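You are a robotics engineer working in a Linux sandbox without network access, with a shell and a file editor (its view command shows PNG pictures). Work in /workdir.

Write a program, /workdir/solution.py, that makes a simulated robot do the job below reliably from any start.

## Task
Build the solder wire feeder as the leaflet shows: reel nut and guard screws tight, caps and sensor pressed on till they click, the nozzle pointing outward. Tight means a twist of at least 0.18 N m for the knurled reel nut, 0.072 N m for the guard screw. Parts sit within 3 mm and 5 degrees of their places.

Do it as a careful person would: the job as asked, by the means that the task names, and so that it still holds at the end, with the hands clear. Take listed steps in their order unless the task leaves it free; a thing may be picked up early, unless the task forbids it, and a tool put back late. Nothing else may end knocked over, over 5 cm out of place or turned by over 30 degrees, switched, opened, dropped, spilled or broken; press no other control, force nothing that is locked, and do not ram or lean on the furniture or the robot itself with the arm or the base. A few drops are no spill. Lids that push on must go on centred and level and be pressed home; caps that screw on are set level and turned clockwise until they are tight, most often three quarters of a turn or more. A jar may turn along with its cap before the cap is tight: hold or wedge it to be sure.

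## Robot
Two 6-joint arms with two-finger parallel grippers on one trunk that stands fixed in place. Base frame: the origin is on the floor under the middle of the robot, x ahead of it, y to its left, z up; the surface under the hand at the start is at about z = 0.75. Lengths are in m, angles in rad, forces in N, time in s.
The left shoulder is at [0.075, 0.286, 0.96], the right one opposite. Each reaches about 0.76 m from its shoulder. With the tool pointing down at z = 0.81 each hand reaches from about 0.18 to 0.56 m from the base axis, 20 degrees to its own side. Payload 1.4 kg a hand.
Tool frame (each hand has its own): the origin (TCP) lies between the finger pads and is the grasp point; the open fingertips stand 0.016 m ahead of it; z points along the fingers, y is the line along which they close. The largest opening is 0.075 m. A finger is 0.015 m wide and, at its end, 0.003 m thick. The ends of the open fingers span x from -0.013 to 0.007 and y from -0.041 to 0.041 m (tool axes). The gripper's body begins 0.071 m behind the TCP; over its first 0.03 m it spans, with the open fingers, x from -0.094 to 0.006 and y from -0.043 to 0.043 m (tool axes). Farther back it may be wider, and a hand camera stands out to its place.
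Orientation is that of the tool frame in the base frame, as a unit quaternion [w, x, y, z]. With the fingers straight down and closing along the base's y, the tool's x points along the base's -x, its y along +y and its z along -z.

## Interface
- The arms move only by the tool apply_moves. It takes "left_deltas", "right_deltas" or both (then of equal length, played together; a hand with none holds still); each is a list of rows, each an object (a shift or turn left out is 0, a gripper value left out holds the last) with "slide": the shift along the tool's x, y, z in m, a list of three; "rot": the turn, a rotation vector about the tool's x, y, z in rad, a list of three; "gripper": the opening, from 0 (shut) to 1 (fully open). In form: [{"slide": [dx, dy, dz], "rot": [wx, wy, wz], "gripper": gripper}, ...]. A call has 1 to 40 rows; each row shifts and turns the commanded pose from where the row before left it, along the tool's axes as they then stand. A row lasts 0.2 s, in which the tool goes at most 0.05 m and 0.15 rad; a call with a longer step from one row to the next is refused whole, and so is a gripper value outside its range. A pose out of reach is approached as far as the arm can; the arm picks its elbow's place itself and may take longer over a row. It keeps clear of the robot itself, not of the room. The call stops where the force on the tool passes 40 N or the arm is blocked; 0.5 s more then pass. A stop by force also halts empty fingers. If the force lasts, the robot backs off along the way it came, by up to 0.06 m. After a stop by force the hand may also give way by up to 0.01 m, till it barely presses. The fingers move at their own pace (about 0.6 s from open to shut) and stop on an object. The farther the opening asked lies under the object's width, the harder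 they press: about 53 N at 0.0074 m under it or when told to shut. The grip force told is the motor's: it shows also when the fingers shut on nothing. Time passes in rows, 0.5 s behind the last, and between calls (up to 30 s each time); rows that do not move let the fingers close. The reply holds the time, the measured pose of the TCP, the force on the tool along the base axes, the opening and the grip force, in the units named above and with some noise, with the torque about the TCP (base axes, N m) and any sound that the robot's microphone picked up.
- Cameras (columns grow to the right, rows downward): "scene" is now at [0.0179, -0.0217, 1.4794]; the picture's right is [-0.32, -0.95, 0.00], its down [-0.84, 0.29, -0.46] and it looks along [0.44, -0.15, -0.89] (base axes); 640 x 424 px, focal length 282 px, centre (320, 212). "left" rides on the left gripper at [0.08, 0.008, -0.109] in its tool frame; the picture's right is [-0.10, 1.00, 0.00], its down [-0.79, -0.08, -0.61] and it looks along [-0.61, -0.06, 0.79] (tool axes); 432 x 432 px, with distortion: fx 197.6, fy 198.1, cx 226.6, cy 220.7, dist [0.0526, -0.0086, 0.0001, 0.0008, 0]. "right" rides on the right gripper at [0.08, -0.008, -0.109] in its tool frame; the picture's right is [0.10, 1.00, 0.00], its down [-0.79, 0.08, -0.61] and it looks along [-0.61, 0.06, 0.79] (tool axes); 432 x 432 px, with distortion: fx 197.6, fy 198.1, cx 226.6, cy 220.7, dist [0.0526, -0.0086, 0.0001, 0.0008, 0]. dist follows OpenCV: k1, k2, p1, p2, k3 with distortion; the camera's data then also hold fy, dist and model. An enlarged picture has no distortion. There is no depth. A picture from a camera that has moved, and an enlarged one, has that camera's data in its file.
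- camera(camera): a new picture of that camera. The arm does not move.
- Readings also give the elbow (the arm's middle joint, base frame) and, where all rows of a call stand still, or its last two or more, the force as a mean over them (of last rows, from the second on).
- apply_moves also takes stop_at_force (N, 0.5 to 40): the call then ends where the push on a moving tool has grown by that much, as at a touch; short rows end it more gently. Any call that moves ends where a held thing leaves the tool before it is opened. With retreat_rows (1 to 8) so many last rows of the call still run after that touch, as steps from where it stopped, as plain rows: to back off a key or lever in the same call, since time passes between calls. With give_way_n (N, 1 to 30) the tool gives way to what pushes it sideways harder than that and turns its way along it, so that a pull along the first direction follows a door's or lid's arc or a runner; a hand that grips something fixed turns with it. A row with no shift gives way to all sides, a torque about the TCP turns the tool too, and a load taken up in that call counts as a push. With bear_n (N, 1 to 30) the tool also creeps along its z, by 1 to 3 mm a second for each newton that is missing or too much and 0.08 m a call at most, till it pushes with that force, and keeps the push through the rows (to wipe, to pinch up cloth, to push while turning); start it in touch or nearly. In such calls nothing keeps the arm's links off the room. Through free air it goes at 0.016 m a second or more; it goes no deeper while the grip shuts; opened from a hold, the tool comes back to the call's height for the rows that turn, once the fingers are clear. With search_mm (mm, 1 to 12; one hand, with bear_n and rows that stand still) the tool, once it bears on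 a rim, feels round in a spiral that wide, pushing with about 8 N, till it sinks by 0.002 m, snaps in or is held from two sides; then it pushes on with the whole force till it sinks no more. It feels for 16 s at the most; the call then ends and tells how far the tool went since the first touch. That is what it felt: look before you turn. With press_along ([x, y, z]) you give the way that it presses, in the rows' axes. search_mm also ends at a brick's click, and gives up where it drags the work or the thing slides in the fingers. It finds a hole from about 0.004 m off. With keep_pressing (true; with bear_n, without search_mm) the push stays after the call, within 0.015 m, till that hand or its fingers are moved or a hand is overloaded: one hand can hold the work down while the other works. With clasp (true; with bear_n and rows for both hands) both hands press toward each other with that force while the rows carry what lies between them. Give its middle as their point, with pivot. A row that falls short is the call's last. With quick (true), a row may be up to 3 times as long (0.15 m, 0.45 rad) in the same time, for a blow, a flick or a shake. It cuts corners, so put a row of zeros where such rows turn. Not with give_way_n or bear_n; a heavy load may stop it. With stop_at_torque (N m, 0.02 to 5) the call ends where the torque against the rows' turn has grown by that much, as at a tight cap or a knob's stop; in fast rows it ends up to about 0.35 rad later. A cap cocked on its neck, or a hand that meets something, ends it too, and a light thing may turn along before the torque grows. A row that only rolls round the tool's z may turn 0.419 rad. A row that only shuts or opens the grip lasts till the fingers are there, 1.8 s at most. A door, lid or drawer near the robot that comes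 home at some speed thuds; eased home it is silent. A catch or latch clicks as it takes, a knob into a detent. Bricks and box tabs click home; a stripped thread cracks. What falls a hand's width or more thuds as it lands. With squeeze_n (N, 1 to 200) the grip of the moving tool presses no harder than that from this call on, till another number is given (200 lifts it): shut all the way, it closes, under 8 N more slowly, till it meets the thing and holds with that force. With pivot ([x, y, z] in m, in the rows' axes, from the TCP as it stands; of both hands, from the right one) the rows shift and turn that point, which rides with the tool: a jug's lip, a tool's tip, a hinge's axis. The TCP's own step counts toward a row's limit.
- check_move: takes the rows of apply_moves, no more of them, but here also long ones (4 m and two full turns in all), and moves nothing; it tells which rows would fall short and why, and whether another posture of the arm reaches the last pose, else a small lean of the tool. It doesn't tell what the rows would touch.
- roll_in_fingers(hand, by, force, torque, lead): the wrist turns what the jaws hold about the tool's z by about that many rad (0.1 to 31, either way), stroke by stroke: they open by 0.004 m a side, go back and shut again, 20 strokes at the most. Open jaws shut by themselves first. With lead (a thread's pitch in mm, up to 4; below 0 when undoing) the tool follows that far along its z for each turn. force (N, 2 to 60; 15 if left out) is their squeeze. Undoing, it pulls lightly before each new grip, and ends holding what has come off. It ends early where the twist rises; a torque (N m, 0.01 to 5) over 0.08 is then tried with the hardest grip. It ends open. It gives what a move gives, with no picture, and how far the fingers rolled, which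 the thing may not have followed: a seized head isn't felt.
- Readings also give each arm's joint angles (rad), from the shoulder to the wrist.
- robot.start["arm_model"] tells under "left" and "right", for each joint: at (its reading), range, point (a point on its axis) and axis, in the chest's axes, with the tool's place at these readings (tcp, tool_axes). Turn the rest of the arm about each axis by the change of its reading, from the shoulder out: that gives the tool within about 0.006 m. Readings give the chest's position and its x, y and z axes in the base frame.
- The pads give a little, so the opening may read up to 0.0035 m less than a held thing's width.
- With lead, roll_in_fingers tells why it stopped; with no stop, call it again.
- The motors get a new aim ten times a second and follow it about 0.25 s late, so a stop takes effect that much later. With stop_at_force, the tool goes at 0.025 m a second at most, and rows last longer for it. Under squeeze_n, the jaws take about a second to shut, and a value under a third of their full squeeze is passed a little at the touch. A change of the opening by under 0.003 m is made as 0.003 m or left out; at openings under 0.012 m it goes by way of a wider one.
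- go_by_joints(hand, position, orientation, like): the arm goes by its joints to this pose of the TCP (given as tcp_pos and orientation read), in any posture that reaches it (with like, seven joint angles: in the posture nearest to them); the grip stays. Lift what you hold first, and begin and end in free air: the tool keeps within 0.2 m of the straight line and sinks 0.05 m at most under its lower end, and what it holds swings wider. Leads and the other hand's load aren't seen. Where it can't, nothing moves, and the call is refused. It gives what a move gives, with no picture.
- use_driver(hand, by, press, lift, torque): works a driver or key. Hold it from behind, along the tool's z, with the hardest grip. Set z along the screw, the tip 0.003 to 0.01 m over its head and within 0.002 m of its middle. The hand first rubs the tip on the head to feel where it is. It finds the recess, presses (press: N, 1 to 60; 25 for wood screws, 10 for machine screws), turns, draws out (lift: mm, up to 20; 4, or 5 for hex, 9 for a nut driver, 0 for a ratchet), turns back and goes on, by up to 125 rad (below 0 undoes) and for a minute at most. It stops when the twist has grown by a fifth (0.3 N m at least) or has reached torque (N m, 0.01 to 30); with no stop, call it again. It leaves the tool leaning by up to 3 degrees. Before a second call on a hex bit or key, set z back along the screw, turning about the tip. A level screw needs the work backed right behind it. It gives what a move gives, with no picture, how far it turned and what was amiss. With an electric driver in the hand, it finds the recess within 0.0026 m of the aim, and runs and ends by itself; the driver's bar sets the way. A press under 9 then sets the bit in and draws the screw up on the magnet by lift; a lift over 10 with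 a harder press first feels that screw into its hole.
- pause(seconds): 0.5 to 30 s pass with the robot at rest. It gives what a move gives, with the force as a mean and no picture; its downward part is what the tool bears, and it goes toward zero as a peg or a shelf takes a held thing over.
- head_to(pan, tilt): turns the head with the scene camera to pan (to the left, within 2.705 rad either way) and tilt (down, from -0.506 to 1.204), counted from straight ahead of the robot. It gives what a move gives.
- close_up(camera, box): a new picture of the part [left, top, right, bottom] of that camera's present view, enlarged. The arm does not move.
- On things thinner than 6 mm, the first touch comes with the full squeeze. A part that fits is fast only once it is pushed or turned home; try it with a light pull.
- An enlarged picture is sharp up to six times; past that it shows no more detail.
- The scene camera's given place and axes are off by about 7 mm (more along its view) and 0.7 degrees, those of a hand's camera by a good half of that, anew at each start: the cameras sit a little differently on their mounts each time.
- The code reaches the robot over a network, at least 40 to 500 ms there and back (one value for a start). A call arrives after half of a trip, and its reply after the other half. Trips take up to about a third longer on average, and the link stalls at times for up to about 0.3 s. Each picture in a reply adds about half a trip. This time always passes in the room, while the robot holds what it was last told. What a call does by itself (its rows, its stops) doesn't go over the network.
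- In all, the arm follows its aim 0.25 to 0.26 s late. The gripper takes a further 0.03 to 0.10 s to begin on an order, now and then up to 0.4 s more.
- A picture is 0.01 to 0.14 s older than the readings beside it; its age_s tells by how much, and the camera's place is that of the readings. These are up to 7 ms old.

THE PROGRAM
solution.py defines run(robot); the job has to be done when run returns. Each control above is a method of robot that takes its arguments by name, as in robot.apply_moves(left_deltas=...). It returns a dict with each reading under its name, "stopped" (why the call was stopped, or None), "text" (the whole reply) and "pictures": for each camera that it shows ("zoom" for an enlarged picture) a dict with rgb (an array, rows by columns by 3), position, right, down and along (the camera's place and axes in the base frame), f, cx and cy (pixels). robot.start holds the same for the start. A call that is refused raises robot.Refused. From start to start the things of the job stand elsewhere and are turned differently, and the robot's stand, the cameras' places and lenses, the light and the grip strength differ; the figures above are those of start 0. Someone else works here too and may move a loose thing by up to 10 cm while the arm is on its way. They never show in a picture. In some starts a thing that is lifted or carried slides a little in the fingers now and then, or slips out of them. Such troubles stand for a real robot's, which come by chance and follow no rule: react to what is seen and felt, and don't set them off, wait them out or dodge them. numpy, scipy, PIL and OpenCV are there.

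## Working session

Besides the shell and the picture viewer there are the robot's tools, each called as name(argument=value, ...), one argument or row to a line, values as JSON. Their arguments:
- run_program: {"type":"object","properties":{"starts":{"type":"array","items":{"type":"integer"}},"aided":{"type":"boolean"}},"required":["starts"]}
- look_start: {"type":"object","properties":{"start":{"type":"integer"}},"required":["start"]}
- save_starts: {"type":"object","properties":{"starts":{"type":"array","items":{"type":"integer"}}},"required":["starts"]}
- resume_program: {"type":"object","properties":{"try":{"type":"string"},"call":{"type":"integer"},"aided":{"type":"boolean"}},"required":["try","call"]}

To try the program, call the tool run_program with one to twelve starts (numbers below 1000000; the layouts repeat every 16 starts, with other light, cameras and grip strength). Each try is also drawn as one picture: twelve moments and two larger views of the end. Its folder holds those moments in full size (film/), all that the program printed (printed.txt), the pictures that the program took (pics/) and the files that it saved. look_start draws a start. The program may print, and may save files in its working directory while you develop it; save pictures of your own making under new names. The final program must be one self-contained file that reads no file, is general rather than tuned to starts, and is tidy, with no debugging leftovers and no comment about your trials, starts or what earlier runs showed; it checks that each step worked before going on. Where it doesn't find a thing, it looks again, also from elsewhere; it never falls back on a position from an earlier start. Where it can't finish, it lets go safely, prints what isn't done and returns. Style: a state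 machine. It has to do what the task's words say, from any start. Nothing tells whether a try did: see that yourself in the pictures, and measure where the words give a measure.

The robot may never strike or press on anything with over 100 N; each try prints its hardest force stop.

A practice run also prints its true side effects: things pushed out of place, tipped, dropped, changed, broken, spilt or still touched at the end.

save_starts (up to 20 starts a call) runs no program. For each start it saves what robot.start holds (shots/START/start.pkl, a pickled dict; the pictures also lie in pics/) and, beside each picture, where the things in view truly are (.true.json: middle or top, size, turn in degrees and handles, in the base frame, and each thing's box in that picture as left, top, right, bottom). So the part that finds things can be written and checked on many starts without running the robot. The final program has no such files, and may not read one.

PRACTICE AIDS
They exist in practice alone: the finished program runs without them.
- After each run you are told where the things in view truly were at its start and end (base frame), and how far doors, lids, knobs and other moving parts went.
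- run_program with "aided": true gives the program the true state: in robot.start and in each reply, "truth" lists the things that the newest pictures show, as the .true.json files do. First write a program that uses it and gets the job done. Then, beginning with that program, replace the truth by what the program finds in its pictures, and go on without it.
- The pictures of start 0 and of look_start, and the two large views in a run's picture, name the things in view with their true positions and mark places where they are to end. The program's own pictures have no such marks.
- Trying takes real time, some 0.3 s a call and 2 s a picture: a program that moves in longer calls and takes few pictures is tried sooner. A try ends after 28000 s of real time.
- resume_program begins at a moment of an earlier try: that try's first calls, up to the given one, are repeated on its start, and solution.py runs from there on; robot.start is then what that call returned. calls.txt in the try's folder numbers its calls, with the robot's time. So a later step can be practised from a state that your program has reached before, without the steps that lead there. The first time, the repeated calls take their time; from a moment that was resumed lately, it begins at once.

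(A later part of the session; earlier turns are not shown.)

```bash
cd /workdir && cat src/f_arm.py src/g_room.py
```

```text
# ---------------------------------------------------------------- the arms

SIDES = {"right": 1, "left": -1}
LIMITS = np.array([(-1.2, 2.2), (-1.535, 2.059), (0.42, 3.054), (-1.535, 1.535), (0.035, 3.106), (-2.059, 2.059)])
PARKED = np.array([-1.0, 0.0, 1.65, 1.45, pi / 2, -0.5])
UPPER_ARM, FOREARM, WRIST_DROP, WRIST = 0.264, (0.245, 0, 0.06), 0.074, (-0.044, 0, -0.1663)
DOWN = ry(pi)
FULLY_OPEN = 0.075
ROW_SLIDE, ROW_TURN, MOST_ROWS = 0.049, 0.148, 40
STILL = [{}, {}]
FLEX = 0.18 * MM


def shoulder(side):
    return np.array([0.06, -side * 0.3, 0.96])


def links(side, joints):
    """The poses of the forearm, of the wrist's first link and of the tool."""
    q = np.moveaxis(joints, -1, 0)
    forearm = shift(*shoulder(side)) @ rz(side * q[0]) @ shift(0.02) @ ry(q[1]) @ shift(z=UPPER_ARM) @ ry(q[2] - pi / 2)
    wrist = forearm @ shift(*FOREARM) @ ry(q[3] - pi / 2)
    tool = wrist @ shift(z=-WRIST_DROP) @ rx(side * (pi / 2 - q[4])) @ rz(-side * q[5]) @ shift(*WRIST) @ DOWN
    return forearm, wrist, tool


def forward(side, joints):
    return links(side, joints)[2]


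def inverse(side, tools):
    """Joint angles for tool poses; a pose out of reach gives angles beyond the limits."""
    wrist = apply(tools, WRIST) - shoulder(side)
    swing, fore = heading(wrist), norm(FOREARM)
    m = rz(-swing) @ tools @ DOWN
    pitch = np.arctan2(m[..., 0, 2], m[..., 2, 2])
    out = norm(wrist[..., :2], axis=-1) - 0.02 + WRIST_DROP * sin(pitch)
    up = wrist[..., 2] + WRIST_DROP * cos(pitch)
    span = np.hypot(out, up).clip(0.02, UPPER_ARM + fore - 1e-6)
    lift = np.arctan2(out, up) - np.arccos((UPPER_ARM ** 2 + span ** 2 - fore ** 2) / (2 * UPPER_ARM * span))
    elbow = (np.arccos((span ** 2 - UPPER_ARM ** 2 - fore ** 2) / (2 * UPPER_ARM * fore))
             + np.arctan2(FOREARM[2], FOREARM[0]))
    return np.stack([side * swing, lift, elbow, pitch - lift - elbow + pi,
                     pi / 2 + side * np.arcsin(m[..., 1, 2].clip(-1, 1)),
                     -side * np.arctan2(m[..., 1, 0], m[..., 1, 1])], -1)


def slack(joints):
    """How far each joint is from its nearer limit."""
    return np.minimum(joints - LIMITS[:, 0], LIMITS[:, 1] - joints)


def pointing(azimuth, tilt):
    """The tool with its jaws closing level and its fingers tilted from straight down toward that azimuth."""
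    return rz(azimuth) @ ry(-tilt) @ DOWN


def small_pose(values):
    return pose(rot(values[3:]), values[:3])


def camera_pose(picture):
    axes = np.array([picture["right"], picture["down"], picture["along"]]).T
    return pose(Rotation.from_matrix(axes).as_matrix(), picture["position"])


class Stuck(Exception):
    """The job can't go on."""


class Link:
    """The robot and the latest of each of its readings."""

    def __init__(self, robot):
        self.robot, self.reply, self.clicks = robot, robot.start, 0

    def __call__(self, control, **arguments):
        try:
            reply = getattr(self.robot, control)(**arguments)
        except self.robot.Refused as refusal:
            raise Stuck(f"the robot refused {control}: {refusal}") from None
        self.reply = {**self.reply, **reply}
        self.clicks += any(line.startswith("heard") and ("snap" in line or "click" in line)
                           for line in reply["text"].splitlines())
        return reply


class Arm:
    """One arm. Poses are those of the real tool: the readings, corrected by offsets of the joints and the tool."""

    def __init__(self, link, name, calibration):
        self.link, self.name, self.side, self.calibration = link, name, SIDES[name], calibration
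        self.lens = {key: value for key, value in link.reply["pictures"][name].items() if key != "rgb"}
        self.mount = inv(self.read) @ camera_pose(self.lens)
        self.aim, self.holding, self.held = self.read, None, None

    def reading(self, what):
        return np.array(self.link.reply[f"{self.name}_{what}"])

    @property
    def offsets(self):
        return self.calibration.state[self.calibration.share(self.name)]

    @property
    def read(self):
        return pose(Rotation.from_quat(np.roll(self.reading("orientation"), -1)).as_matrix(), self.reading("tcp_pos"))

    @property
    def joints(self):
        return inverse(self.side, self.read)

    @property
    def width(self):
        return float(self.reading("gripper_width"))

    @property
    def tool(self):
        return self.tool_at(self.joints)

    @property
    def aimed(self):
        return self.tool_at(inverse(self.side, self.aim))

    @property
    def push(self):
        """How hard the hand bears down."""
        return self.reading("ft_force")[2]

    def tool_at(self, joints, offsets=None):
        offsets = self.offsets if offsets is None else offsets
        return forward(self.side, joints + offsets[:6]) @ small_pose(offsets[6:])

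    def solve(self, tools):
        return inverse(self.side, tools @ inv(small_pose(self.offsets[6:]))) - self.offsets[:6]

    def nearest(self, tools):
        return self.solve(tools).clip(LIMITS[:, 0] + 0.01, LIMITS[:, 1] - 0.01)

    def jaws(self, margin=0.5 * MM):
        return jaws_shape(round(self.width / MM)), self.tool, margin

    def in_hand(self):
        """The jaws and what they hold, as things that hide others."""
        return [self.jaws(1.5 * MM)] + ([(self.holding.shape, self.tool @ self.held, MM)] if self.holding else [])

    def line(self, start, end):
        """The joint angles along the straight way between two poses."""
        return self.nearest(np.array([blend(start, end, share) for share in np.linspace(0, 1, 12)]))

    def rows(self, legs, pace=1.0):
        """Rows along legs of joint angles, eased at the ends of each; the aim moves on with them."""
        rows = []
        for leg in legs:
            poses = forward(self.side, leg)
            effort = np.cumsum([0] + [max(np.divide(gap(a, b), (ROW_SLIDE, ROW_TURN))) + 1e-9
                                      for a, b in zip(poses, poses[1:])])
            speed = np.ones(int(effort[-1] / (0.96 * pace) + 2.25))
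            speed[[0, -1]] = 0.45, 0.3
            marks = np.cumsum(speed) / speed.sum() * effort[-1]
            for goal in forward(self.side, np.array([np.interp(marks, effort, q) for q in leg.T]).T):
                count, start = int(max(np.divide(gap(self.aim, goal), (ROW_SLIDE, ROW_TURN)))) + 1, self.aim
                for k in range(count):
                    step = inv(self.aim) @ blend(start, goal, (k + 1) / count)
                    rows.append({"slide": step[:3, 3].tolist(), "rot": rotvec(step).tolist()})
                    self.aim = self.aim @ step
        return rows

    def play(self, rows, trust=0.3, **options):
        """Send rows; true if nothing hindered them. The aim is then drawn toward the readings by the share trust."""
        for first in range(0, len(rows), MOST_ROWS):
            reply = self.link("apply_moves", **{self.name + "_deltas": rows[first:first + MOST_ROWS]}, **options)
            if reply["stopped"]:
                self.aim = self.read
                return False
            if "out of reach" in reply["text"] or "leant on" in reply["text"]:
                for row in reversed(rows[first + MOST_ROWS:]):
                    self.aim = self.aim @ inv(pose(rot(row.get("rot", (0, 0, 0))), row.get("slide", 0)))
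                return False
        self.trust(trust)
        return True

    def trust(self, share):
        """Take that share of the gap between aim and readings for the soft joints' doing, to be made up from now on."""
        self.aim = pose(blend(self.aim, self.read, share / 3)[:3, :3], blend(self.aim, self.read, share)[:3, 3])

    def travel(self, legs, opening=None, pace=1.0):
        rows = self.rows(legs, pace)
        if opening is not None:
            rows[0]["gripper"] = min(opening / FULLY_OPEN, 1.0)
        return self.play(rows + STILL)

    def glide(self, goal, pace=0.6, trust=0.3):
        return self.play(self.rows([self.line(self.aimed, goal)], pace) + STILL, trust)

    def settle(self, goal, across, upward, tries=3):
        """Go to a pose in free air and correct what the soft joints leave; true if it got near."""
        for _ in range(tries):
            if not self.glide(goal):
                return False
            miss = self.tool[:3, 3] - goal[:3, 3]
            if norm(miss[:2]) < across and abs(miss[2]) < upward:
                return True
            self.trust(0.45)
        return norm(miss[:2]) < across + 2 * MM and abs(miss[2]) < upward + 2.5 * MM

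    def press(self, force, rows=5):
        """Bear straight down with that force; the aim follows the hand."""
        down = unit((forward(self.side, self.solve(shift(z=-0.005) @ self.tool)) - self.read)[:3, 3])
        if self.play([{}] * rows, 0.0, bear_n=force, press_along=(down @ self.aim[:3, :3]).tolist()):
            self.aim = shift(*down * ((self.read - self.aim)[:3, 3] @ down + MM)) @ self.aim

    def touch_down(self):
        """Go down till the hand rests lightly on something; the height of the fingertips there."""
        self.press(4, 8)
        return apply(self.tool, fingers(self.width, FINGERTIP))[:, 2].min()

    def is_held_down(self):
        """Whether a light pull upward meets resistance."""
        start = shift(z=FLEX * self.push) @ self.tool
        self.glide(shift(z=6 * MM) @ start, 0.1, 0.0)
        lag, pull = start[2, 3] + 6 * MM - self.tool[2, 3], -self.push
        print("  pull", lag, self.reading("ft_force"))
        self.glide(start, 0.1, 0.0)
        return 2 * lag / MM + pull > 8

    def grip(self, opening, **options):
        self.play([{"gripper": float(np.clip(opening / FULLY_OPEN, 0, 1))}], 0.0, **options)
        return self.width

    def look(self, points, border=0.0):
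        """An enlarged picture of these points and a border round them."""
        seen = apply(inv(self.tool @ self.mount), points)
        flat = seen[:, :2] / seen[:, 2:].clip(0.02)
        pixels = flat * (1 + self.lens["dist"][0] * (flat ** 2).sum(1, keepdims=True).clip(0, 2)) * self.lens["f"]
        pixels = (pixels + (self.lens["cx"], self.lens["cy"])).clip(0, 432)
        half = int(np.clip(np.ptp(pixels, axis=0).max() / 2 + border * self.lens["f"] / seen[:, 2].mean(), 36, 200))
        u, v = np.clip((pixels.min(0) + pixels.max(0)) / 2, half, 432 - half).astype(int).tolist()
        picture = self.link("close_up", camera=self.name, box=[u - half, v - half, u + half, v + half])["pictures"]["zoom"]
        return View(picture, self.tool @ self.mount)

    def find_camera(self):
        """Work out how the camera sits from how it sees the open fingers."""
        views = [self.look(apply(self.tool, [(0, side * self.width / 2, -0.005)]), 0.03) for side in (1, -1)]
        jaws, tool, _ = self.jaws()
        start = blend(*(slide_match(view, jaws, tool, (), 0.008)[0] for view in views), 0.5)
        for reach in (14, 5):
            fit = Fit(views, jaws, start, (0.004,) * 3 + (0.006,) * 3, expected=tool, reach=reach)
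            start = fit.pose
        if fit.quality > 0.4:
            self.mount = inv(fit.pose) @ tool @ self.mount
        return fit.quality > 0.4


class Calibration:
    """A Kalman filter over both arms' offsets, the bench's level and the place of the chassis."""

    ARM_DOUBT = np.r_[radians([1.2, 0.7, 0.7, 2, 2, 2]), [0.003] * 3, [0.008] * 3]
    PLAY = np.r_[[0.0006] * 3, [0.0035] * 3]

    def __init__(self):
        self.state = np.r_[np.zeros(24), 0.75, 0, 0, 0]
        self.doubt = np.diag(np.r_[self.ARM_DOUBT, self.ARM_DOUBT, 0.003, 0, 0, 0] ** 2)

    @staticmethod
    def share(name):
        return slice(0, 12) if name == "right" else slice(12, 24)

    @property
    def level(self):
        return self.state[24]

    def chassis(self, state=None):
        level, x, y, yaw = (self.state if state is None else state)[24:]
        return shift(x, y, level) @ rz(yaw)

    def place_chassis(self, frame, distance, angle):
        self.state[25:] = *frame[:2, 3], heading(frame[:, 0])
        self.loosen(distance, angle)

    def loosen(self, distance, angle):
        self.doubt[25:, 25:] += np.diag(np.square([distance, distance, angle]))

    def learn(self, arm, fit):
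        """Take in a fit of the chassis to a picture from where the arm stands."""
        joints, seen, share = arm.joints, inv(arm.tool) @ fit.pose, self.share(arm.name)

        def miss(state):
            one, two = arm.tool_at(joints, state[share]) @ seen, self.chassis(state)
            return np.r_[apply(one, CHASSIS.middle) - apply(two, CHASSIS.middle), rotvec(one @ inv(two))]

        now = miss(self.state)
        slope = np.array([miss(self.state + step) - now for step in 1e-5 * np.eye(len(self.state))]).T / 1e-5
        play = slope[:, share][:, 6:] * self.PLAY
        noise = play @ play.T + 4 * fit.doubt
        moved = now @ np.linalg.solve(slope @ self.doubt @ slope.T + noise, now) > 25
        self.loosen(*((0.03, 0.2) if moved else (0.0002, 0.001)))
        gain = self.doubt @ slope.T @ inv(slope @ self.doubt @ slope.T + noise)
        self.state -= gain @ now
        self.doubt -= gain @ slope @ self.doubt
        self.doubt = (self.doubt + self.doubt.T) / 2


# ---------------------------------------------------------------- keeping clear

def finger_points():
    """Points on the two faces of the finger on the +y side, with the jaws shut."""
    points = []
    for z in (16, 13, 9, 4, -1, -6, -11, -17, -23, -29, -35, -41, -48, -56):
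        back = np.interp(z, (-56, -40, -11, 4, 16), (-64, -51, -28, -16.5, -3.3))
        thick = np.interp(z, (-56, -40, -11, 16), (38, 20, 8, 3))
        points += [(x, y, z) for x in np.linspace(back, 7.4, int((7.4 - back) / 6.5) + 2) for y in (0, thick)]
    return np.array(points) * MM


def box_points(low, high):
    """Points on the faces of a box."""
    grid = np.stack(np.meshgrid(*(np.linspace(a, b, int((b - a) / 17) + 2) for a, b in zip(low, high))), -1)
    points = grid.reshape(-1, 3)
    return points[((points == low) | (points == high)).any(1)] * MM


FINGER = finger_points()
FINGERTIP = FINGER[FINGER[:, 2] > 15 * MM]
BODY = np.vstack([box_points((-90, -40, -105), (4, 40, -71)), box_points((-90, -40, -52), (-60, 40, -52)),
                  box_points((-72, -28, -240), (-16, 28, -120)), box_points((76, -20, -135), (102, 20, -109)),
                  box_points((10, -10, -135), (70, 10, -135))])
WRIST_MOTOR = np.vstack([along_x(circle(74, x, sides=10), -74) for x in (45, 65, 85, 105)]) * MM
UNDERSIDE = np.vstack([circle(100, 0, sides=8), circle(70, -35, sides=6), (0, 0, -50)]) * MM
LINE_OF_SIGHT = np.linspace((10, 0, -12), (70, 0, -110), 14) * MM
TRUNK = Shape([block(390, 800, 0, 140, (-40, 0)), block(240, 500, 0, 700, (-120, 0))] +
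              [cylinder(100, 0, 260, (60, y), sides=12) for y in (300, -300)], spacing=200)
TRUNK_POSE = shift(z=0.75)
WRIST_BALLS = np.array([(-44, 0, -200, 90), (-44, 0, -130, 102), (-75, 30, -80, 30), (-75, -30, -80, 30),
                        (-25, 0, -35, 51), (89, 0, -122, 25)]) * MM


def fingers(opening, points=FINGER):
    return np.vstack([(points + (0, opening / 2, 0)) * (1, side, 1) for side in (1, -1)])


def limb_points(arm, joints):
    """Points on the undersides of the wrist and of the front of the forearm."""
    forearm, wrist, _ = links(arm.side, joints)
    middles = np.concatenate([apply(forearm, np.outer((0.4, 0.6, 0.8, 1), FOREARM)),
                              apply(wrist, np.outer((0.5, 1), -WRIST_DROP * UP))], -2)
    undersides = (middles[..., None, :] + UNDERSIDE).reshape(len(joints), 6 * len(UNDERSIDE), 3)
    return np.hstack([undersides, apply(wrist, WRIST_MOTOR)])


def slabs_of(things):
    """Each solid of each thing as its outline from above and the height of its top."""
    solids = [apply(frame, solid) for shape, frame, *_ in things for solid in shape.corners]
    return [(cv2.convexHull(np.float32(solid[:, :2]))[:, 0], solid[:, 2].max()) for solid in solids]


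def slabs_of_clutter(view, mask, level):
    """Unknown patches in a picture, taken for heaps with steep sides."""
    mm = view.scale(view.on_level(view.size / 2, level)) * MM
    mask = grown(grown(mask, -3 * mm), 3 * mm)
    inside = cv2.distanceTransform(np.uint8(mask), cv2.DIST_L2, 3) / mm
    depths = 0, 5, 10, 20, 35, 55, 80, 110, 140
    return [(view.on_level(line[::3], level)[:, :2], level + 2.2 * upper * MM)
            for depth, upper in zip(depths, depths[1:]) for line in blobs(inside > depth, 20)]


class Relief:
    """How high things stand, on grids that widen them by 1, 3, 6, 12 and 24 mm."""

    CORNER, EXTENT = np.array([-0.1, -0.85]), np.array([1.1, 1.6])
    CELLS = {1: MM, 3: MM, 6: 2 * MM, 12: 4 * MM, 24: 8 * MM}

    def __init__(self, level, slabs):
        self.level, self.layers = level, {}
        for margin, cell in self.CELLS.items():
            heights = np.full(np.int32(self.EXTENT / cell), level + (margin > 6) * 4 * MM, np.float32)
            for outline, top in sorted(slabs, key=lambda slab: slab[1]):
                cv2.fillPoly(heights, [np.int32((outline - self.CORNER) / cell)[:, ::-1]], float(top + margin * MM / 2))
            self.layers[margin] = cv2.dilate(heights, disc(round(margin * MM / cell)))

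    def height(self, points, margin):
        layer = self.layers[margin]
        i, j = (((points[..., k] - self.CORNER[k]) / self.CELLS[margin]).astype(np.int32).clip(0, layer.shape[k] - 1)
                for k in (0, 1))
        return layer[i, j]

    def hit(self, points, margin):
        """For each cloud of points, whether one of them is within that margin of something."""
        return (self.height(points, margin) > points[..., 2]).any(-1)

    def crowding(self, tools, opening):
        """What it costs to have the gripper at each pose: nothing in the open, endless in a collision."""
        cost = np.zeros(len(tools))
        for points, tolls in ((BODY, {6: np.inf, 12: 2.0, 24: 0.3}), (fingers(opening), {1: np.inf, 3: 1.0, 6: 0.3}),
                              (LINE_OF_SIGHT, {1: 1.0})):
            for chosen in np.array_split(np.flatnonzero(cost < np.inf), len(tools) // 1000 + 1):
                cloud = apply(np.float32(tools[chosen]), points)
                for margin, toll in tolls.items():
                    cost[chosen] += np.where(self.hit(cloud, margin), toll, 0)
        return cost

    def cost(self, arm, tools, opening, rise):
        """What it costs that arm to come down to each pose from that much above it."""
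        flat = tools.reshape(-1, 4, 4)
        cost = np.maximum(strain(arm, flat), strain(arm, shift(z=rise) @ flat))
        reached = cost < np.inf
        cost[reached] += self.crowding(flat[reached], opening)
        clear = cost < np.inf
        limbs = limb_points(arm, arm.solve(flat[clear]))
        cost[clear] += np.where(self.hit(limbs, 12), np.inf, self.hit(limbs, 24))
        return cost.reshape(tools.shape[:-2])

    def roomy(self, tool, opening):
        """That opening, made wider if the fingers stay well clear of everything at that pose."""
        wider = np.minimum(opening + np.array([10, 5]) * MM, FULLY_OPEN)
        return next((one for one in wider if not self.hit(apply(shift(z=4 * MM) @ tool, fingers(one)), 6)), opening)

    def route(self, arm, goal, opening):
        """Legs of joint angles to the goal's: up, across and down, no higher and no farther drawn in than needed."""
        ends, best = np.array([arm.joints, goal]), (np.inf, None)
        load = apply(arm.held, arm.holding.shape.point[::5]) if arm.holding else np.zeros((0, 3))
        hand = np.vstack([fingers(opening), load])
        drawn_in = np.c_[ends[:, 0], [PARKED[1:5]] * 2, ends[:, 5]]
        for stops, height in product(([], [1], [0], [0, 1]), self.level + np.array([0, 0.06, 0.085, 0.11, 0.14, 0.17, 0.2])):
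            up, down = (ascent(arm, end, height) for end in ends)
            corners = [up[-1], *drawn_in[stops], down[-1]]
            across = np.vstack([np.linspace(a, b, 30) for a, b in zip(corners, corners[1:])])
            legs, hits = [up, across, down[::-1]], 0
            for leg, margins in zip(legs, ((1, 6, 6), (12, 24, 24), (1, 6, 6))):
                tools = arm.tool_at(leg)
                for points, margin in zip((apply(tools, hand), apply(tools, BODY), limb_points(arm, leg)), margins):
                    hits += self.hit(points, margin).sum() + 20 * self.hit(points, 1).sum()
            best = min(best, (hits, [leg for leg in legs if np.ptp(leg, axis=0).max() > 0.015] or legs[1:2]),
                       key=lambda one: one[0])
            if not hits:
                break
        return best[1]


def ascent(arm, joints, height):
    """Joint angles on the way straight up from these toward that height, as far as the elbow stays bent."""
    tool = arm.tool_at(joints)
    way = arm.line(tool, shift(z=max(height - tool[2, 3], 0)) @ tool)
    way[0] = joints
    return way[way[:, 2] >= min(joints[2], 0.6)]


def room_from_trunk(arm, tools):
    """How far the wrist and the hand are from the plate under the arms and from the arm's own foot."""
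    balls = apply(tools, WRIST_BALLS[:, :3])
    over_plate = norm((np.stack([balls[..., 0], abs(balls[..., 1]), balls[..., 2]], -1) - (0.165, 0.42, 0.87)).clip(0), axis=-1)
    beside_foot = norm(balls[..., :2] - shoulder(arm.side)[:2], axis=-1) - 0.051
    return (np.minimum(over_plate, beside_foot) - WRIST_BALLS[:, 3]).min(-1)


def strain(arm, tools):
    """What it costs an arm to hold each pose: more near its limits and on the far side, endless beyond them."""
    room, clear = slack(arm.solve(tools)), room_from_trunk(arm, tools)
    cost = np.exp(-room.clip(0) / (0.1, 0.1, 0.2, 0.06, 0.3, 0.15)) @ (1, 1, 3, 1, 1, 1) + np.exp(-clear.clip(0) / 0.01)
    return np.where((room.min(-1) > 0.03) & (clear > 0.002), cost + 4 * (arm.side * tools[..., 1, 3]).clip(0), np.inf)
```

```bash
cd /workdir && cat src/h_plan.py src/i_cell.py
```

```text
# ---------------------------------------------------------------- planning the moves of a part

TILTS = radians([-30, -20, -10, 0, 10, 20, 28, 35, 40, 44])
FINGER_GAP = 4.5 * MM
PICK_RISE = 0.035
STAGING_COST = 2.5


def pinch(centre, azimuth, tilt, tips, lean=0.0, opening=0.0):
    """Tool poses that have the ends of the pads about a point and the lowest fingertip at that height."""
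    tool = rz(azimuth) @ rx(lean) @ pointing(0, tilt)
    across = np.clip(1.5 + 6.5 * np.asarray(tilt), -3, 6.3)[..., None] * MM
    tool[..., :3, 3] = centre - across * tool[..., :3, 0] - 15 * MM * tool[..., :3, 2]
    tool[..., 2, 3] += tips - apply(tool, fingers(opening, FINGERTIP))[..., 2].min(-1)
    return tool


class Grips:
    """The ways to hold a kind of part in one rest: tool poses in the part's frame, the widths held and their costs."""

    def __init__(self, kind, up):
        self.kind, self.up, self.rest = kind, up, kind.resting(up)
        tools, widths, tolls = [], [], []
        for rank, line, width, place in kind.closings(up):
            centre = apply(self.rest, place)
            tips = max(centre[2] - 5 * MM, 0.8 * MM)
            for side, tilt in product((pi / 2, -pi / 2), TILTS):
                tool = inv(self.rest) @ pinch(centre, heading(self.rest[:3, :3] @ line) + side, tilt, tips)
                if not kind.shape.juts_into(apply(tool, fingers(width + 2 * MM))):
                    tools.append(tool)
                    widths.append(width)
                    tolls.append((0, 0.2, 1)[min(rank, 2)] + 4 * (kind is SCREW) * max(tilt - 0.35, 0))
        self.poses, self.widths, self.tolls = np.array(tools).reshape(-1, 4, 4), np.array(widths), np.array(tolls)

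    def set_down(self, up):
        """Which grips can stand the part in that rest, and the part's poses as they let go, leaning if need be."""
        rest, chosen, leaning = self.kind.resting(up), [], []
        for index, tool in enumerate(rest @ self.poses):
            tilt = np.arctan2(-tool[2, 0], -tool[2, 2])
            lean = tilt - np.clip(tilt, TILTS[0], max(TILTS[-1], 0.7 + tool[2, 3] / 0.15))
            frame = pose(rot(lean * tool[:3, 1])) @ rest
            if abs(tool[2, 1]) < 0.05 and abs(lean) < 0.6 * self.kind.steadiness(up, tool[:3, 1]) + 1e-3:
                chosen.append(index)
                leaning.append(grounded(self.kind.shape, frame, 0.0))
        return np.array(chosen, int), np.array(leaning).reshape(-1, 4, 4)


class Move:
    """One carry: the arm, its grip, and where the part goes; rest is how it will lie if that is on the bench.

    askew is a pose from which the fingers take the part at a slant, so that it shifts as they close."""

    def __init__(self, cost, arm=None, grip=None, width=0.0, goal=None, rest=None, askew=None):
        self.cost, self.arm, self.grip, self.width = cost, arm, grip, width
        self.goal, self.rest, self.askew = goal, rest, askew

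    @property
    def opening(self):
        return self.width + 2 * FINGER_GAP

    @property
    def approach(self):
        return self.grip if self.askew is None else self.askew


class Planner:
    """Finds the next carry that brings a part to one of its goals, by way of spots on the bench where needed.

    barred lists the poses, as (arm, tool pose), at which something has gone wrong."""

    def __init__(self, arms, relief, kind, goals, rise, spots, barred=()):
        self.arms, self.relief, self.kind, self.goals, self.rise = arms, relief, kind, goals, rise
        self.spots, self.barred = spots, barred

    def cost(self, arm, tools, opening, rise):
        cost = self.relief.cost(arm, tools, opening, rise)
        for other, tool in self.barred:
            alike = (norm(tools[..., :3, 3] - tool[:3, 3], axis=-1) < 0.02) & (norm(tools - tool, axis=(-2, -1)) < 0.5)
            cost += 1.5 * alike * (other is arm)
        return cost

    def costs(self, arm, frames, grips, rise, chosen=slice(None)):
        """Per frame of the part and per grip."""
        tools, widths = frames @ grips.poses[chosen], grips.widths[chosen]
        cost = np.full(tools.shape[:2], np.inf)
        for width in np.unique(widths):
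            same = widths == width
            cost[:, same] = self.cost(arm, tools[:, same], width + 2 * FINGER_GAP, rise)
        return cost + grips.tolls[chosen] / 2 + 0.25 * np.arccos(-tools[..., 2, 2].clip(-1, 1))

    def mounting(self, arm, grips):
        """Per grip, the best move that ends at a goal."""
        if not len(self.goals):
            return [Move(np.inf)] * len(grips.poses)
        cost = self.costs(arm, self.goals[:, None], grips, self.rise)
        tilts = np.arccos(-(self.goals[0] @ grips.poses)[:, 2, 2].clip(-1, 1))
        cost += self.kind.tilt_cost * tilts ** 2 + self.want_of_turn(cost)
        return [Move(column.min(), arm, grip, width, self.goals[column.argmin()])
                for column, grip, width in zip(cost.T, grips.poses, grips.widths)]

    def want_of_turn(self, cost):
        """What it costs at each goal that the hand can't turn on clockwise from there, as the nut needs."""
        return (self.kind is NUT) * np.mean([np.roll(cost, k, axis=0) > 3 for k in range(1, 10)], axis=0) * 3

    def places(self, up):
        same_all_round = self.kind.folds == ROUND and abs(up[2]) > 0.9
        yaws = rz(radians(np.arange(0, 1 if same_all_round else 60 if self.kind.folds == 6 else 360, 20)))
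        return np.array([shift(*spot) @ yaw for spot in self.spots for yaw in yaws])

    def plan(self, frame):
        """The first move of the cheapest way from that pose."""
        ups = self.kind.rests_from(frame[2, :3])
        grips = [Grips(self.kind, up) for up in ups]
        onward = {(arm, 0): self.mounting(arm, grips[0]) for arm in self.arms}
        here = {arm: self.costs(arm, frame[None, None], grips[0], PICK_RISE)[0] for arm in self.arms}

        def best():
            cost, move = min(((cost + move.cost, move) for arm in self.arms
                              for cost, move in zip(here[arm], onward[arm, 0])),
                             key=lambda one: one[0], default=(np.inf, Move(np.inf)))
            return Move(cost, move.arm, move.grip, move.width, move.goal, move.rest)

        if best().cost > STAGING_COST + 1 and len(self.spots):
            onward.update({(arm, k): self.mounting(arm, grips[k]) for arm in self.arms for k in range(1, len(ups))})
            self.add_staging(grips, onward)
        return best()

    def add_staging(self, grips, onward):
        """Improve the moves onward from each grip by those that set the part down and take it anew."""
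        places = [self.places(one.up) for one in grips]
        take = {(arm, k): self.costs(arm, (places[k] @ one.rest)[:, None], one, PICK_RISE)
                for arm in self.arms for k, one in enumerate(grips)}
        puts = []
        for (k, one), (j, other) in product(enumerate(grips), repeat=2):
            chosen, leaning = one.set_down(other.up)
            if len(chosen) and (j == k or other.up[2] > one.up[2] + 0.1):
                lean = np.arccos((leaning[:, 2, :3] @ other.up).clip(-1, 1))
                for arm in self.arms:
                    cost = take[arm, k] if j == k else self.costs(arm, places[j][:, None] @ leaning, one, PICK_RISE, chosen)
                    puts.append((arm, k, j, chosen, leaning, cost + STAGING_COST + 2 * lean))
        for _ in range(3):
            worth = [np.min([(take[arm, k] + [move.cost for move in onward[arm, k]]).min(1, initial=np.inf)
                             for arm in self.arms], axis=0) for k in range(len(grips))]
            for arm, k, j, chosen, leaning, cost in puts:
                for index, frame, column in zip(chosen, leaning, cost.T + worth[j]):
                    if column.min() < onward[arm, k][index].cost:
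                        place = places[j][column.argmin()]
                        onward[arm, k][index] = Move(column.min(), arm, grips[k].poses[index], grips[k].widths[index],
                                                     place @ frame, place @ grips[j].rest)

    def snatch(self, frame):
        """The best grip, askew and leaning if need be, that merely gets the part out of an awkward place.

        For this the relief has to include the part itself."""
        random, level, moves = np.random.default_rng(len(self.barred)), self.relief.level, [Move(np.inf)]
        closings = self.kind.closings(self.kind.rests_from(frame[2, :3])[0])
        height, count = apply(frame, self.kind.shape.cloud)[:, 2].max() - level, 100000 // len(closings)
        for (rank, line, width, place), spare in product(closings, np.array([-3, 2, 9]) * MM):
            centre, opening = apply(frame, place), min(width + spare + 2 * FINGER_GAP, FULLY_OPEN)
            azimuth = heading(frame[:3, :3] @ line) + random.choice((pi / 2, -pi / 2), count)
            yaw, lean = random.normal(0, (0.4, 0.2), (count, 2)).T
            tilt = random.uniform(TILTS[0] - 0.1, TILTS[-1] + 0.1, count).clip(TILTS[0], TILTS[-1])
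            tips = level + 0.8 * MM + 0.6 * height * random.random(count) ** 2
            tools = pinch(centre, azimuth + yaw, tilt, tips, lean, opening)
            upper = (tips - level + (opening + width) / 2 * sin(abs(lean))) / height
            toll = np.where((upper < 0.62) & (abs(yaw) < 0.8), 2 * abs(yaw) + 3 * abs(lean) + 6 * upper ** 2, np.inf)
            for arm in self.arms:
                cost = self.cost(arm, tools, opening, PICK_RISE) + toll
                k = cost.argmin()
                grip = inv(frame) @ pinch(centre, azimuth[k], tilt[k], tips[k])
                moves.append(Move(cost[k] + 0.3 * rank + 0.5 * (spare < 0), arm, grip, width + spare,
                                  askew=inv(frame) @ tools[k]))
        return min(moves, key=lambda move: move.cost)

    def mount_as_held(self, move):
        """The best move to a goal with the part as it now sits in the fingers."""
        arm, grip = move.arm, inv(move.arm.held)
        tools = self.goals @ grip
        cost = self.cost(arm, shift(z=2 * MM) @ tools, move.opening, self.rise)
        cost += self.want_of_turn(cost) + [gap(tool, arm.tool)[1] for tool in tools]
        return Move(cost.min(), arm, grip, move.width, self.goals[cost.argmin()])

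    def put_down(self, move, up):
        """The best move that sets the part on the bench as it now sits in the fingers; it lay with that axis up."""
        arm, shape, moves = move.arm, self.kind.shape, [Move(np.inf)]
        places = np.array([shift(*spot) @ yaw for spot in self.spots for yaw in rz(radians(np.arange(0, 360, 20)))])
        for tilt, rest in product(TILTS, self.kind.rests_from(up)) if len(places) else ():
            tool = pointing(0, tilt)
            cloud, middle = apply(tool @ arm.held, shape.cloud), apply(tool @ arm.held, shape.middle)
            low = min(cloud[:, 2].min(), apply(tool, FINGER)[:, 2].min() - MM)
            tools = places @ shift(-middle[0], -middle[1], -low) @ tool
            cost = self.cost(arm, tools, move.opening, PICK_RISE) + 4 * norm(tools[:, :3, 3] - arm.tool[:3, 3], axis=1)
            goal = tools[cost.argmin()] @ arm.held
            lying = turned(goal, pose(turn_onto(goal[:3, :3] @ rest, UP)), apply(goal, shape.middle))
            lying = grounded(shape, lying, self.relief.level)
            moves.append(Move(cost.min() + 8 * gap(goal, lying)[1], arm, inv(arm.held), move.width, goal, lying))
        return min(moves, key=lambda one: one.cost)


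class Turning:
    """The longest clockwise stroke that an arm can make, at one tilt, about the vertical through a point."""

    def __init__(self, arm, relief, point, width, tilt):
        self.arm, self.point, self.width, self.tool = arm, point, width, pinch(2 * MM * UP, 0, tilt, 0)
        self.opening, self.done, self.snug = width + 2 * FINGER_GAP, 0.0, False
        step = radians(5)
        azimuths = -step * np.arange(72)
        free = relief.cost(arm, shift(*point + 4.5 * MM * UP) @ rz(azimuths) @ self.tool, self.opening, 0.025) < 2.5
        runs = [np.argmin(np.r_[np.roll(free, -k), False]) for k in range(72)]
        reach = step * (max(runs) - 1)
        self.span = min(reach - 2 * step, radians(200))
        self.first = azimuths[np.argmax(runs)] - (reach - self.span) / 2
        self.worth = self.span - abs(tilt) if self.span > 0.3 else -np.inf

    def at(self, angle, rise=0.0):
        return shift(*self.point + rise * UP) @ rz(self.first - angle) @ self.tool

    def angle(self):
        """How far into the stroke the hand stands."""
        return wrap(self.first - heading((self.arm.tool @ inv(self.tool))[:, 0]) - self.span / 2) + self.span / 2

    def arc(self, angles, rises):
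        return self.arm.nearest(np.array([self.at(*place) for place in zip(np.linspace(*angles, 24), np.linspace(*rises, 24))]))


def free_spots(relief, bench, radius, count=12):
    """Places on the bench with room for a part, spread over where the hands work best."""
    x, y = np.meshgrid(np.arange(0.22, 0.53, 0.01), np.arange(-0.56, 0.5, 0.01))
    spots = np.c_[x.ravel(), y.ravel(), 0 * x.ravel() + relief.level]
    taken = relief.layers[6] > relief.level + MM
    room = cv2.distanceTransform(np.uint8(~taken), cv2.DIST_L2, 5) * relief.CELLS[6]
    room = room[tuple(np.int32((spots[:, :2] - relief.CORNER) / relief.CELLS[6]).T)] - radius
    inland = np.array([cv2.pointPolygonTest(np.float32(bench[:, :2]), spot[:2], True) for spot in spots]) - radius
    worth = room.clip(None, 0.05) + inland.clip(None, 0.06) / 2 - norm((spots[:, :2] - (0.3, 0)) * (0.3, 0.1), axis=1)
    worth[(room < 0.008) | (inland < 0.02)] = -np.inf
    chosen = []
    while len(chosen) < count and worth.max() > -np.inf:
        chosen.append(spots[worth.argmax()])
        worth[norm(spots - chosen[-1], axis=1) < 0.07] = -np.inf
    return chosen


# ---------------------------------------------------------------- the bench

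HEAD = {"pan": -0.2, "tilt": 0.95}
AREA = (0.12, -0.72), (0.92, 0.58)


class Part:
    """A loose part."""

    def __init__(self, kind, frame):
        self.kind, self.pose = kind, frame

    @property
    def middle(self):
        return apply(self.pose, self.kind.shape.middle)


class Cell:
    """The robot and what is known of the bench, with the ways to look and to move about."""

    def __init__(self, robot):
        self.link, self.calibration = Link(robot), Calibration()
        self.arms = [Arm(self.link, name, self.calibration) for name in SIDES]
        self.scene_fix, self.stand, self.bench = np.eye(4), None, None
        self.loose, self.fitted, self.clutter = [], {}, []
        self.random = np.random.default_rng(0)

    @property
    def level(self):
        return self.calibration.level

    @property
    def chassis(self):
        return self.calibration.chassis()

    def assembly(self, but=None):
        """The chassis with the parts on it, but for threaded ones, whose heights change."""
        return CHASSIS.carrying([(step.kind.shape, place) for step, place in self.fitted.items()
                                 if step is not but and not step.pitch])

    def threaded(self, but=None):
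        return [(step.kind.shape, self.chassis @ place, MM) for step, place in self.fitted.items()
                if step is not but and step.pitch]

    def on_bench(self, but=None):
        stand = [] if self.stand is None else [(TOOL_STAND, self.stand, MM)]
        return stand + [(part.kind.shape, part.pose, MM) for part in self.loose if part is not but]

    def things(self, but=None):
        return [(self.assembly(but), self.chassis, MM)] + self.threaded(but) + self.on_bench(but)

    def relief(self, but=None):
        return Relief(self.level, slabs_of(self.things(but) + [(TRUNK, TRUNK_POSE)]) + self.clutter)

    def scene_picture(self):
        """The scene camera's picture, four times enlarged, its middle put together from close-ups."""
        whole = self.link("camera", camera="scene")["pictures"]["scene"]
        rgb = np.float32(cv2.resize(whole["rgb"], None, fx=4, fy=4, interpolation=cv2.INTER_CUBIC))
        for top, left in product((70, 176, 282), (80, 240, 400)):
            tile = self.link("close_up", camera="scene", box=[left, top, left + 160, top + 106])["pictures"]["zoom"]
            patch = rgb[4 * top:4 * top + 424, 4 * left:4 * left + 640]
            dim = (patch.max(2) < 190) & (tile["rgb"].max(2) < 190)
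            patch[:] = tile["rgb"] * ((patch[dim].sum() + 1) / (tile["rgb"][dim].sum() + 1))
        return dict(whole, rgb=rgb, f=4 * whole["f"], cx=4 * whole["cx"], cy=4 * whole["cy"])

    def from_above(self, picture):
        view = View(picture, self.scene_fix @ camera_pose(picture))
        return [view.from_above(*AREA, self.level, step) for step in (3 * MM, 0.8 * MM)]

    def hiding_places(self, view, left):
        """Points on the bench, each with the odds that a part there is missed in this view."""
        x, y = np.meshgrid(*(np.arange(low + 0.01, high - 0.01, 0.01) for low, high in zip(*AREA)))
        points = np.array([point for point in np.c_[x.ravel(), y.ravel(), 0 * x.ravel() + self.level] if within_reach(point)])
        small = np.zeros(left.shape, np.uint8)
        cv2.fillPoly(small, [patch for patch in blobs(left, 6) if np.ptp(patch, axis=0).max() < 130], 1)
        column, row = np.int32(view.pixel(points)).T
        odds = np.select([mask[row, column] for mask in (
            ~view.cover([self.bench]), grown(small, 8), view.mask(self.things(), 8))], [0, 4, 1], 0.05)
        odds *= np.exp(-(norm(points - self.chassis[:3, 3], axis=1) / 0.3) ** 2)
        odds *= Relief(self.level, slabs_of(self.things())).height(points, 1) < self.level + MM
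        points[:, 2] = self.relief().height(points, 1) + 2 * MM
        keep = (odds > 0) & (points[:, 2] < self.level + 0.03)
        return points[keep], odds[keep]

    def park(self, arm):
        if abs(arm.joints - PARKED).max() > 0.1:
            arm.travel(self.relief().route(arm, PARKED, arm.width))

    def go(self, arm, goal, opening=None):
        """Bring a hand to a pose round what is in the way, the other being parked; true if it got there."""
        for other in self.arms:
            if other is not arm:
                self.park(other)
        legs = self.relief().route(arm, arm.nearest(goal), max(arm.width, opening or 0))
        if not arm.travel(legs, opening, 0.8 if arm.holding else 1.0):
            return False
        return gap(arm.tool, goal)[0] < 0.006 or arm.settle(goal, 0.005, 0.005)

    def vantage(self, arm, points, earlier=()):
        """A pose from which a hand's camera sees most of these points, unlike the earlier ones, and which it sees."""
        count, relief = 4000, self.relief()
        tools = pointing(self.random.uniform(-pi, pi, count), self.random.uniform(-0.3, 0.7, count))
        tools[:, :2, 3] = points[:, :2].mean(0) + self.random.normal(0, 0.11, (count, 2))
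        tools[:, 2, 3] = points[:, 2].mean() + self.random.uniform(0.09, 0.18, count)
        cost = strain(arm, tools)
        tools, cost = tools[cost < 1.2], cost[cost < 1.2]
        hand = apply(tools, np.vstack([BODY, fingers(FULLY_OPEN)[::3]]))
        clear = ~relief.hit(hand, 24) & ~relief.hit(limb_points(arm, arm.solve(tools)), 24)
        tools, cost = tools[clear], cost[clear]
        if not len(tools):
            return None, np.zeros(len(points), bool)
        cameras = tools @ arm.mount
        seen = apply(inv(cameras), points)
        flat, distance = seen[..., :2] / seen[..., 2:].clip(1e-3), norm(seen, axis=-1)
        shown = (abs(flat[..., 0]) < 0.85) & (flat[..., 1] > -0.9) & (flat[..., 1] < 0.1)
        rays = unit(cameras[:, None, :3, 3] - points)
        shown &= ~relief.hit(points[:, None] + rays[:, :, None] * np.geomspace(0.006, 0.14, 14)[:, None], 1)
        worth = 4 * (shown / (1 + (distance / 0.3) ** 2)).mean(1) - 0.5 * cost
        if len(earlier):
            worth += 0.6 * norm(arm.solve(tools)[:, None] - earlier, axis=-1).min(1).clip(0, 2) * shown.mean(1)
        return tools[worth.argmax()], shown[worth.argmax()]

    def sight_chassis(self, arm, around, span, but=None):
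        """Look at the chassis round these points and learn from it; its pose as seen from here, or None.

        but is a step whose part may not sit where it should."""
        view, expected, shape = arm.look(around), self.chassis, self.assembly(but)
        others = arm.in_hand() + self.threaded() + self.on_bench()
        if but in self.fitted:
            others.append((but.kind.shape, expected @ self.fitted[but], 2 * MM))
        leeway, fits = (span / 2,) * 3 + (2.5 * span,) * 3, []
        for start in (expected, slide_match(view, shape, expected, others, span)[0]):
            rough = Fit([view], shape, start, leeway, others, reach=np.clip(500 * span, 5, 16))
            fits.append(Fit([view], shape, rough.pose, leeway, others, expected=start, reach=4))
        fit = max(fits, key=lambda one: one.quality)
        if fit.quality < 0.55 or fit.length < 250:
            return None
        seen = inv(arm.tool) @ fit.pose
        self.calibration.learn(arm, fit)
        return arm.tool @ seen

    def sight_place(self, arm, step):
        """The chassis as seen round the place of a step, or None."""
        around = apply(step.place(self.chassis, max(step.entry / 2, 0.01)), circle(150, 0, sides=8) * MM)
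        sighted = self.sight_chassis(arm, around, 0.008, step)
        return self.sight_chassis(arm, apply(self.chassis, CHASSIS.cloud), 0.03, step) if sighted is None else sighted

    def sight_part(self, arm, part, span):
        """Look at a loose part and bring its pose up to date, in whatever rest it lies; the view, if it showed it."""
        kind, others = part.kind, [arm.jaws()] + self.things(part)
        frame = grounded(kind.shape, part.pose, self.level + MM)
        view = arm.look(apply(frame, kind.shape.cloud), span + 2 * MM)
        score, seen = fit_lying(view, kind, frame, span, others, 6)
        for rest in kind.rests:
            if score < 0.62 and rest[2, :3] @ frame[2, :3] < 0.98:
                other, place = fit_lying(view, kind, shift(*part.middle[:2], self.level + MM) @ rest, span, others, 6)
                score, seen = max((score, seen), (other - 0.1, place), key=lambda one: one[0])
        if score < 0.4:
            return None
        seen = tempered(view, kind.shape, seen, standing(view, kind.shape, seen, self.level + MM), 3.5 * MM)
        part.pose = kind.nearest_turn(seen, frame)
        return view

    def sight_held(self, arm):
        """Look how the held part sits in the fingers."""
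        shape, expected = arm.holding.shape, arm.tool @ arm.held
        view = arm.look(apply(expected, shape.cloud), 0.011)
        fit = fit_held(view, arm.holding, expected, arm.tool, [arm.jaws()])
        if fit.quality > 0.45:
            arm.held = inv(arm.tool) @ tempered(view, shape, fit.pose, expected, 1.2 * MM)

    def sight_fitted(self, arm, step):
        """The chassis as seen from here, and the pose on it of a step's part, or None if that isn't seen in its place."""
        chassis, shape = self.sight_place(arm, step), step.kind.shape
        if chassis is None:
            return None, None
        place = chassis @ self.fitted[step]
        view = arm.look(apply(place, shape.cloud), 0.012)
        rises = np.arange(-6 if step.pitch else 0, 11, 2) * MM
        fit = fit_on_axis(view, shape, place, rises, [arm.jaws()] + self.things(step))
        print("   seated %.2f" % fit.quality, delta(fit.pose, place))
        keep_view("check", view, pose=fit.pose, q=fit.quality, **fit.args)
        return chassis, inv(chassis) @ fit.pose if fit.quality > 0.45 else None

    def reach_round(self, arm, part, grip, view):
        """Lower the open fingers round a part; true if they got there.

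        Beside a low part they feel for the bench first, whose level tells how far off in the view the part lies."""
        cloud, opening = apply(part.pose, part.kind.shape.cloud)[:, 2], arm.width
        tips = apply(part.pose @ grip, fingers(opening, FINGERTIP))[:, 2].min()
        if not arm.settle(shift(z=min(cloud.max() + 4 * MM - tips, PICK_RISE)) @ part.pose @ grip, 1.5 * MM, 3 * MM):
            return False
        if tips - cloud.min() < 4.5 * MM:
            arm.glide(shift(z=6 * MM) @ part.pose @ grip)
            level = arm.touch_down()
            print("touch", level - self.level, level - cloud.min(), arm.reading("ft_force"))
            if level - cloud.min() > 0.007:
                return False
            part.pose = standing(view, part.kind.shape, part.pose, level)
            arm.glide(shift(z=2.5 * MM) @ arm.tool)
        return arm.settle(part.pose @ grip, 1.3 * MM, MM)
```

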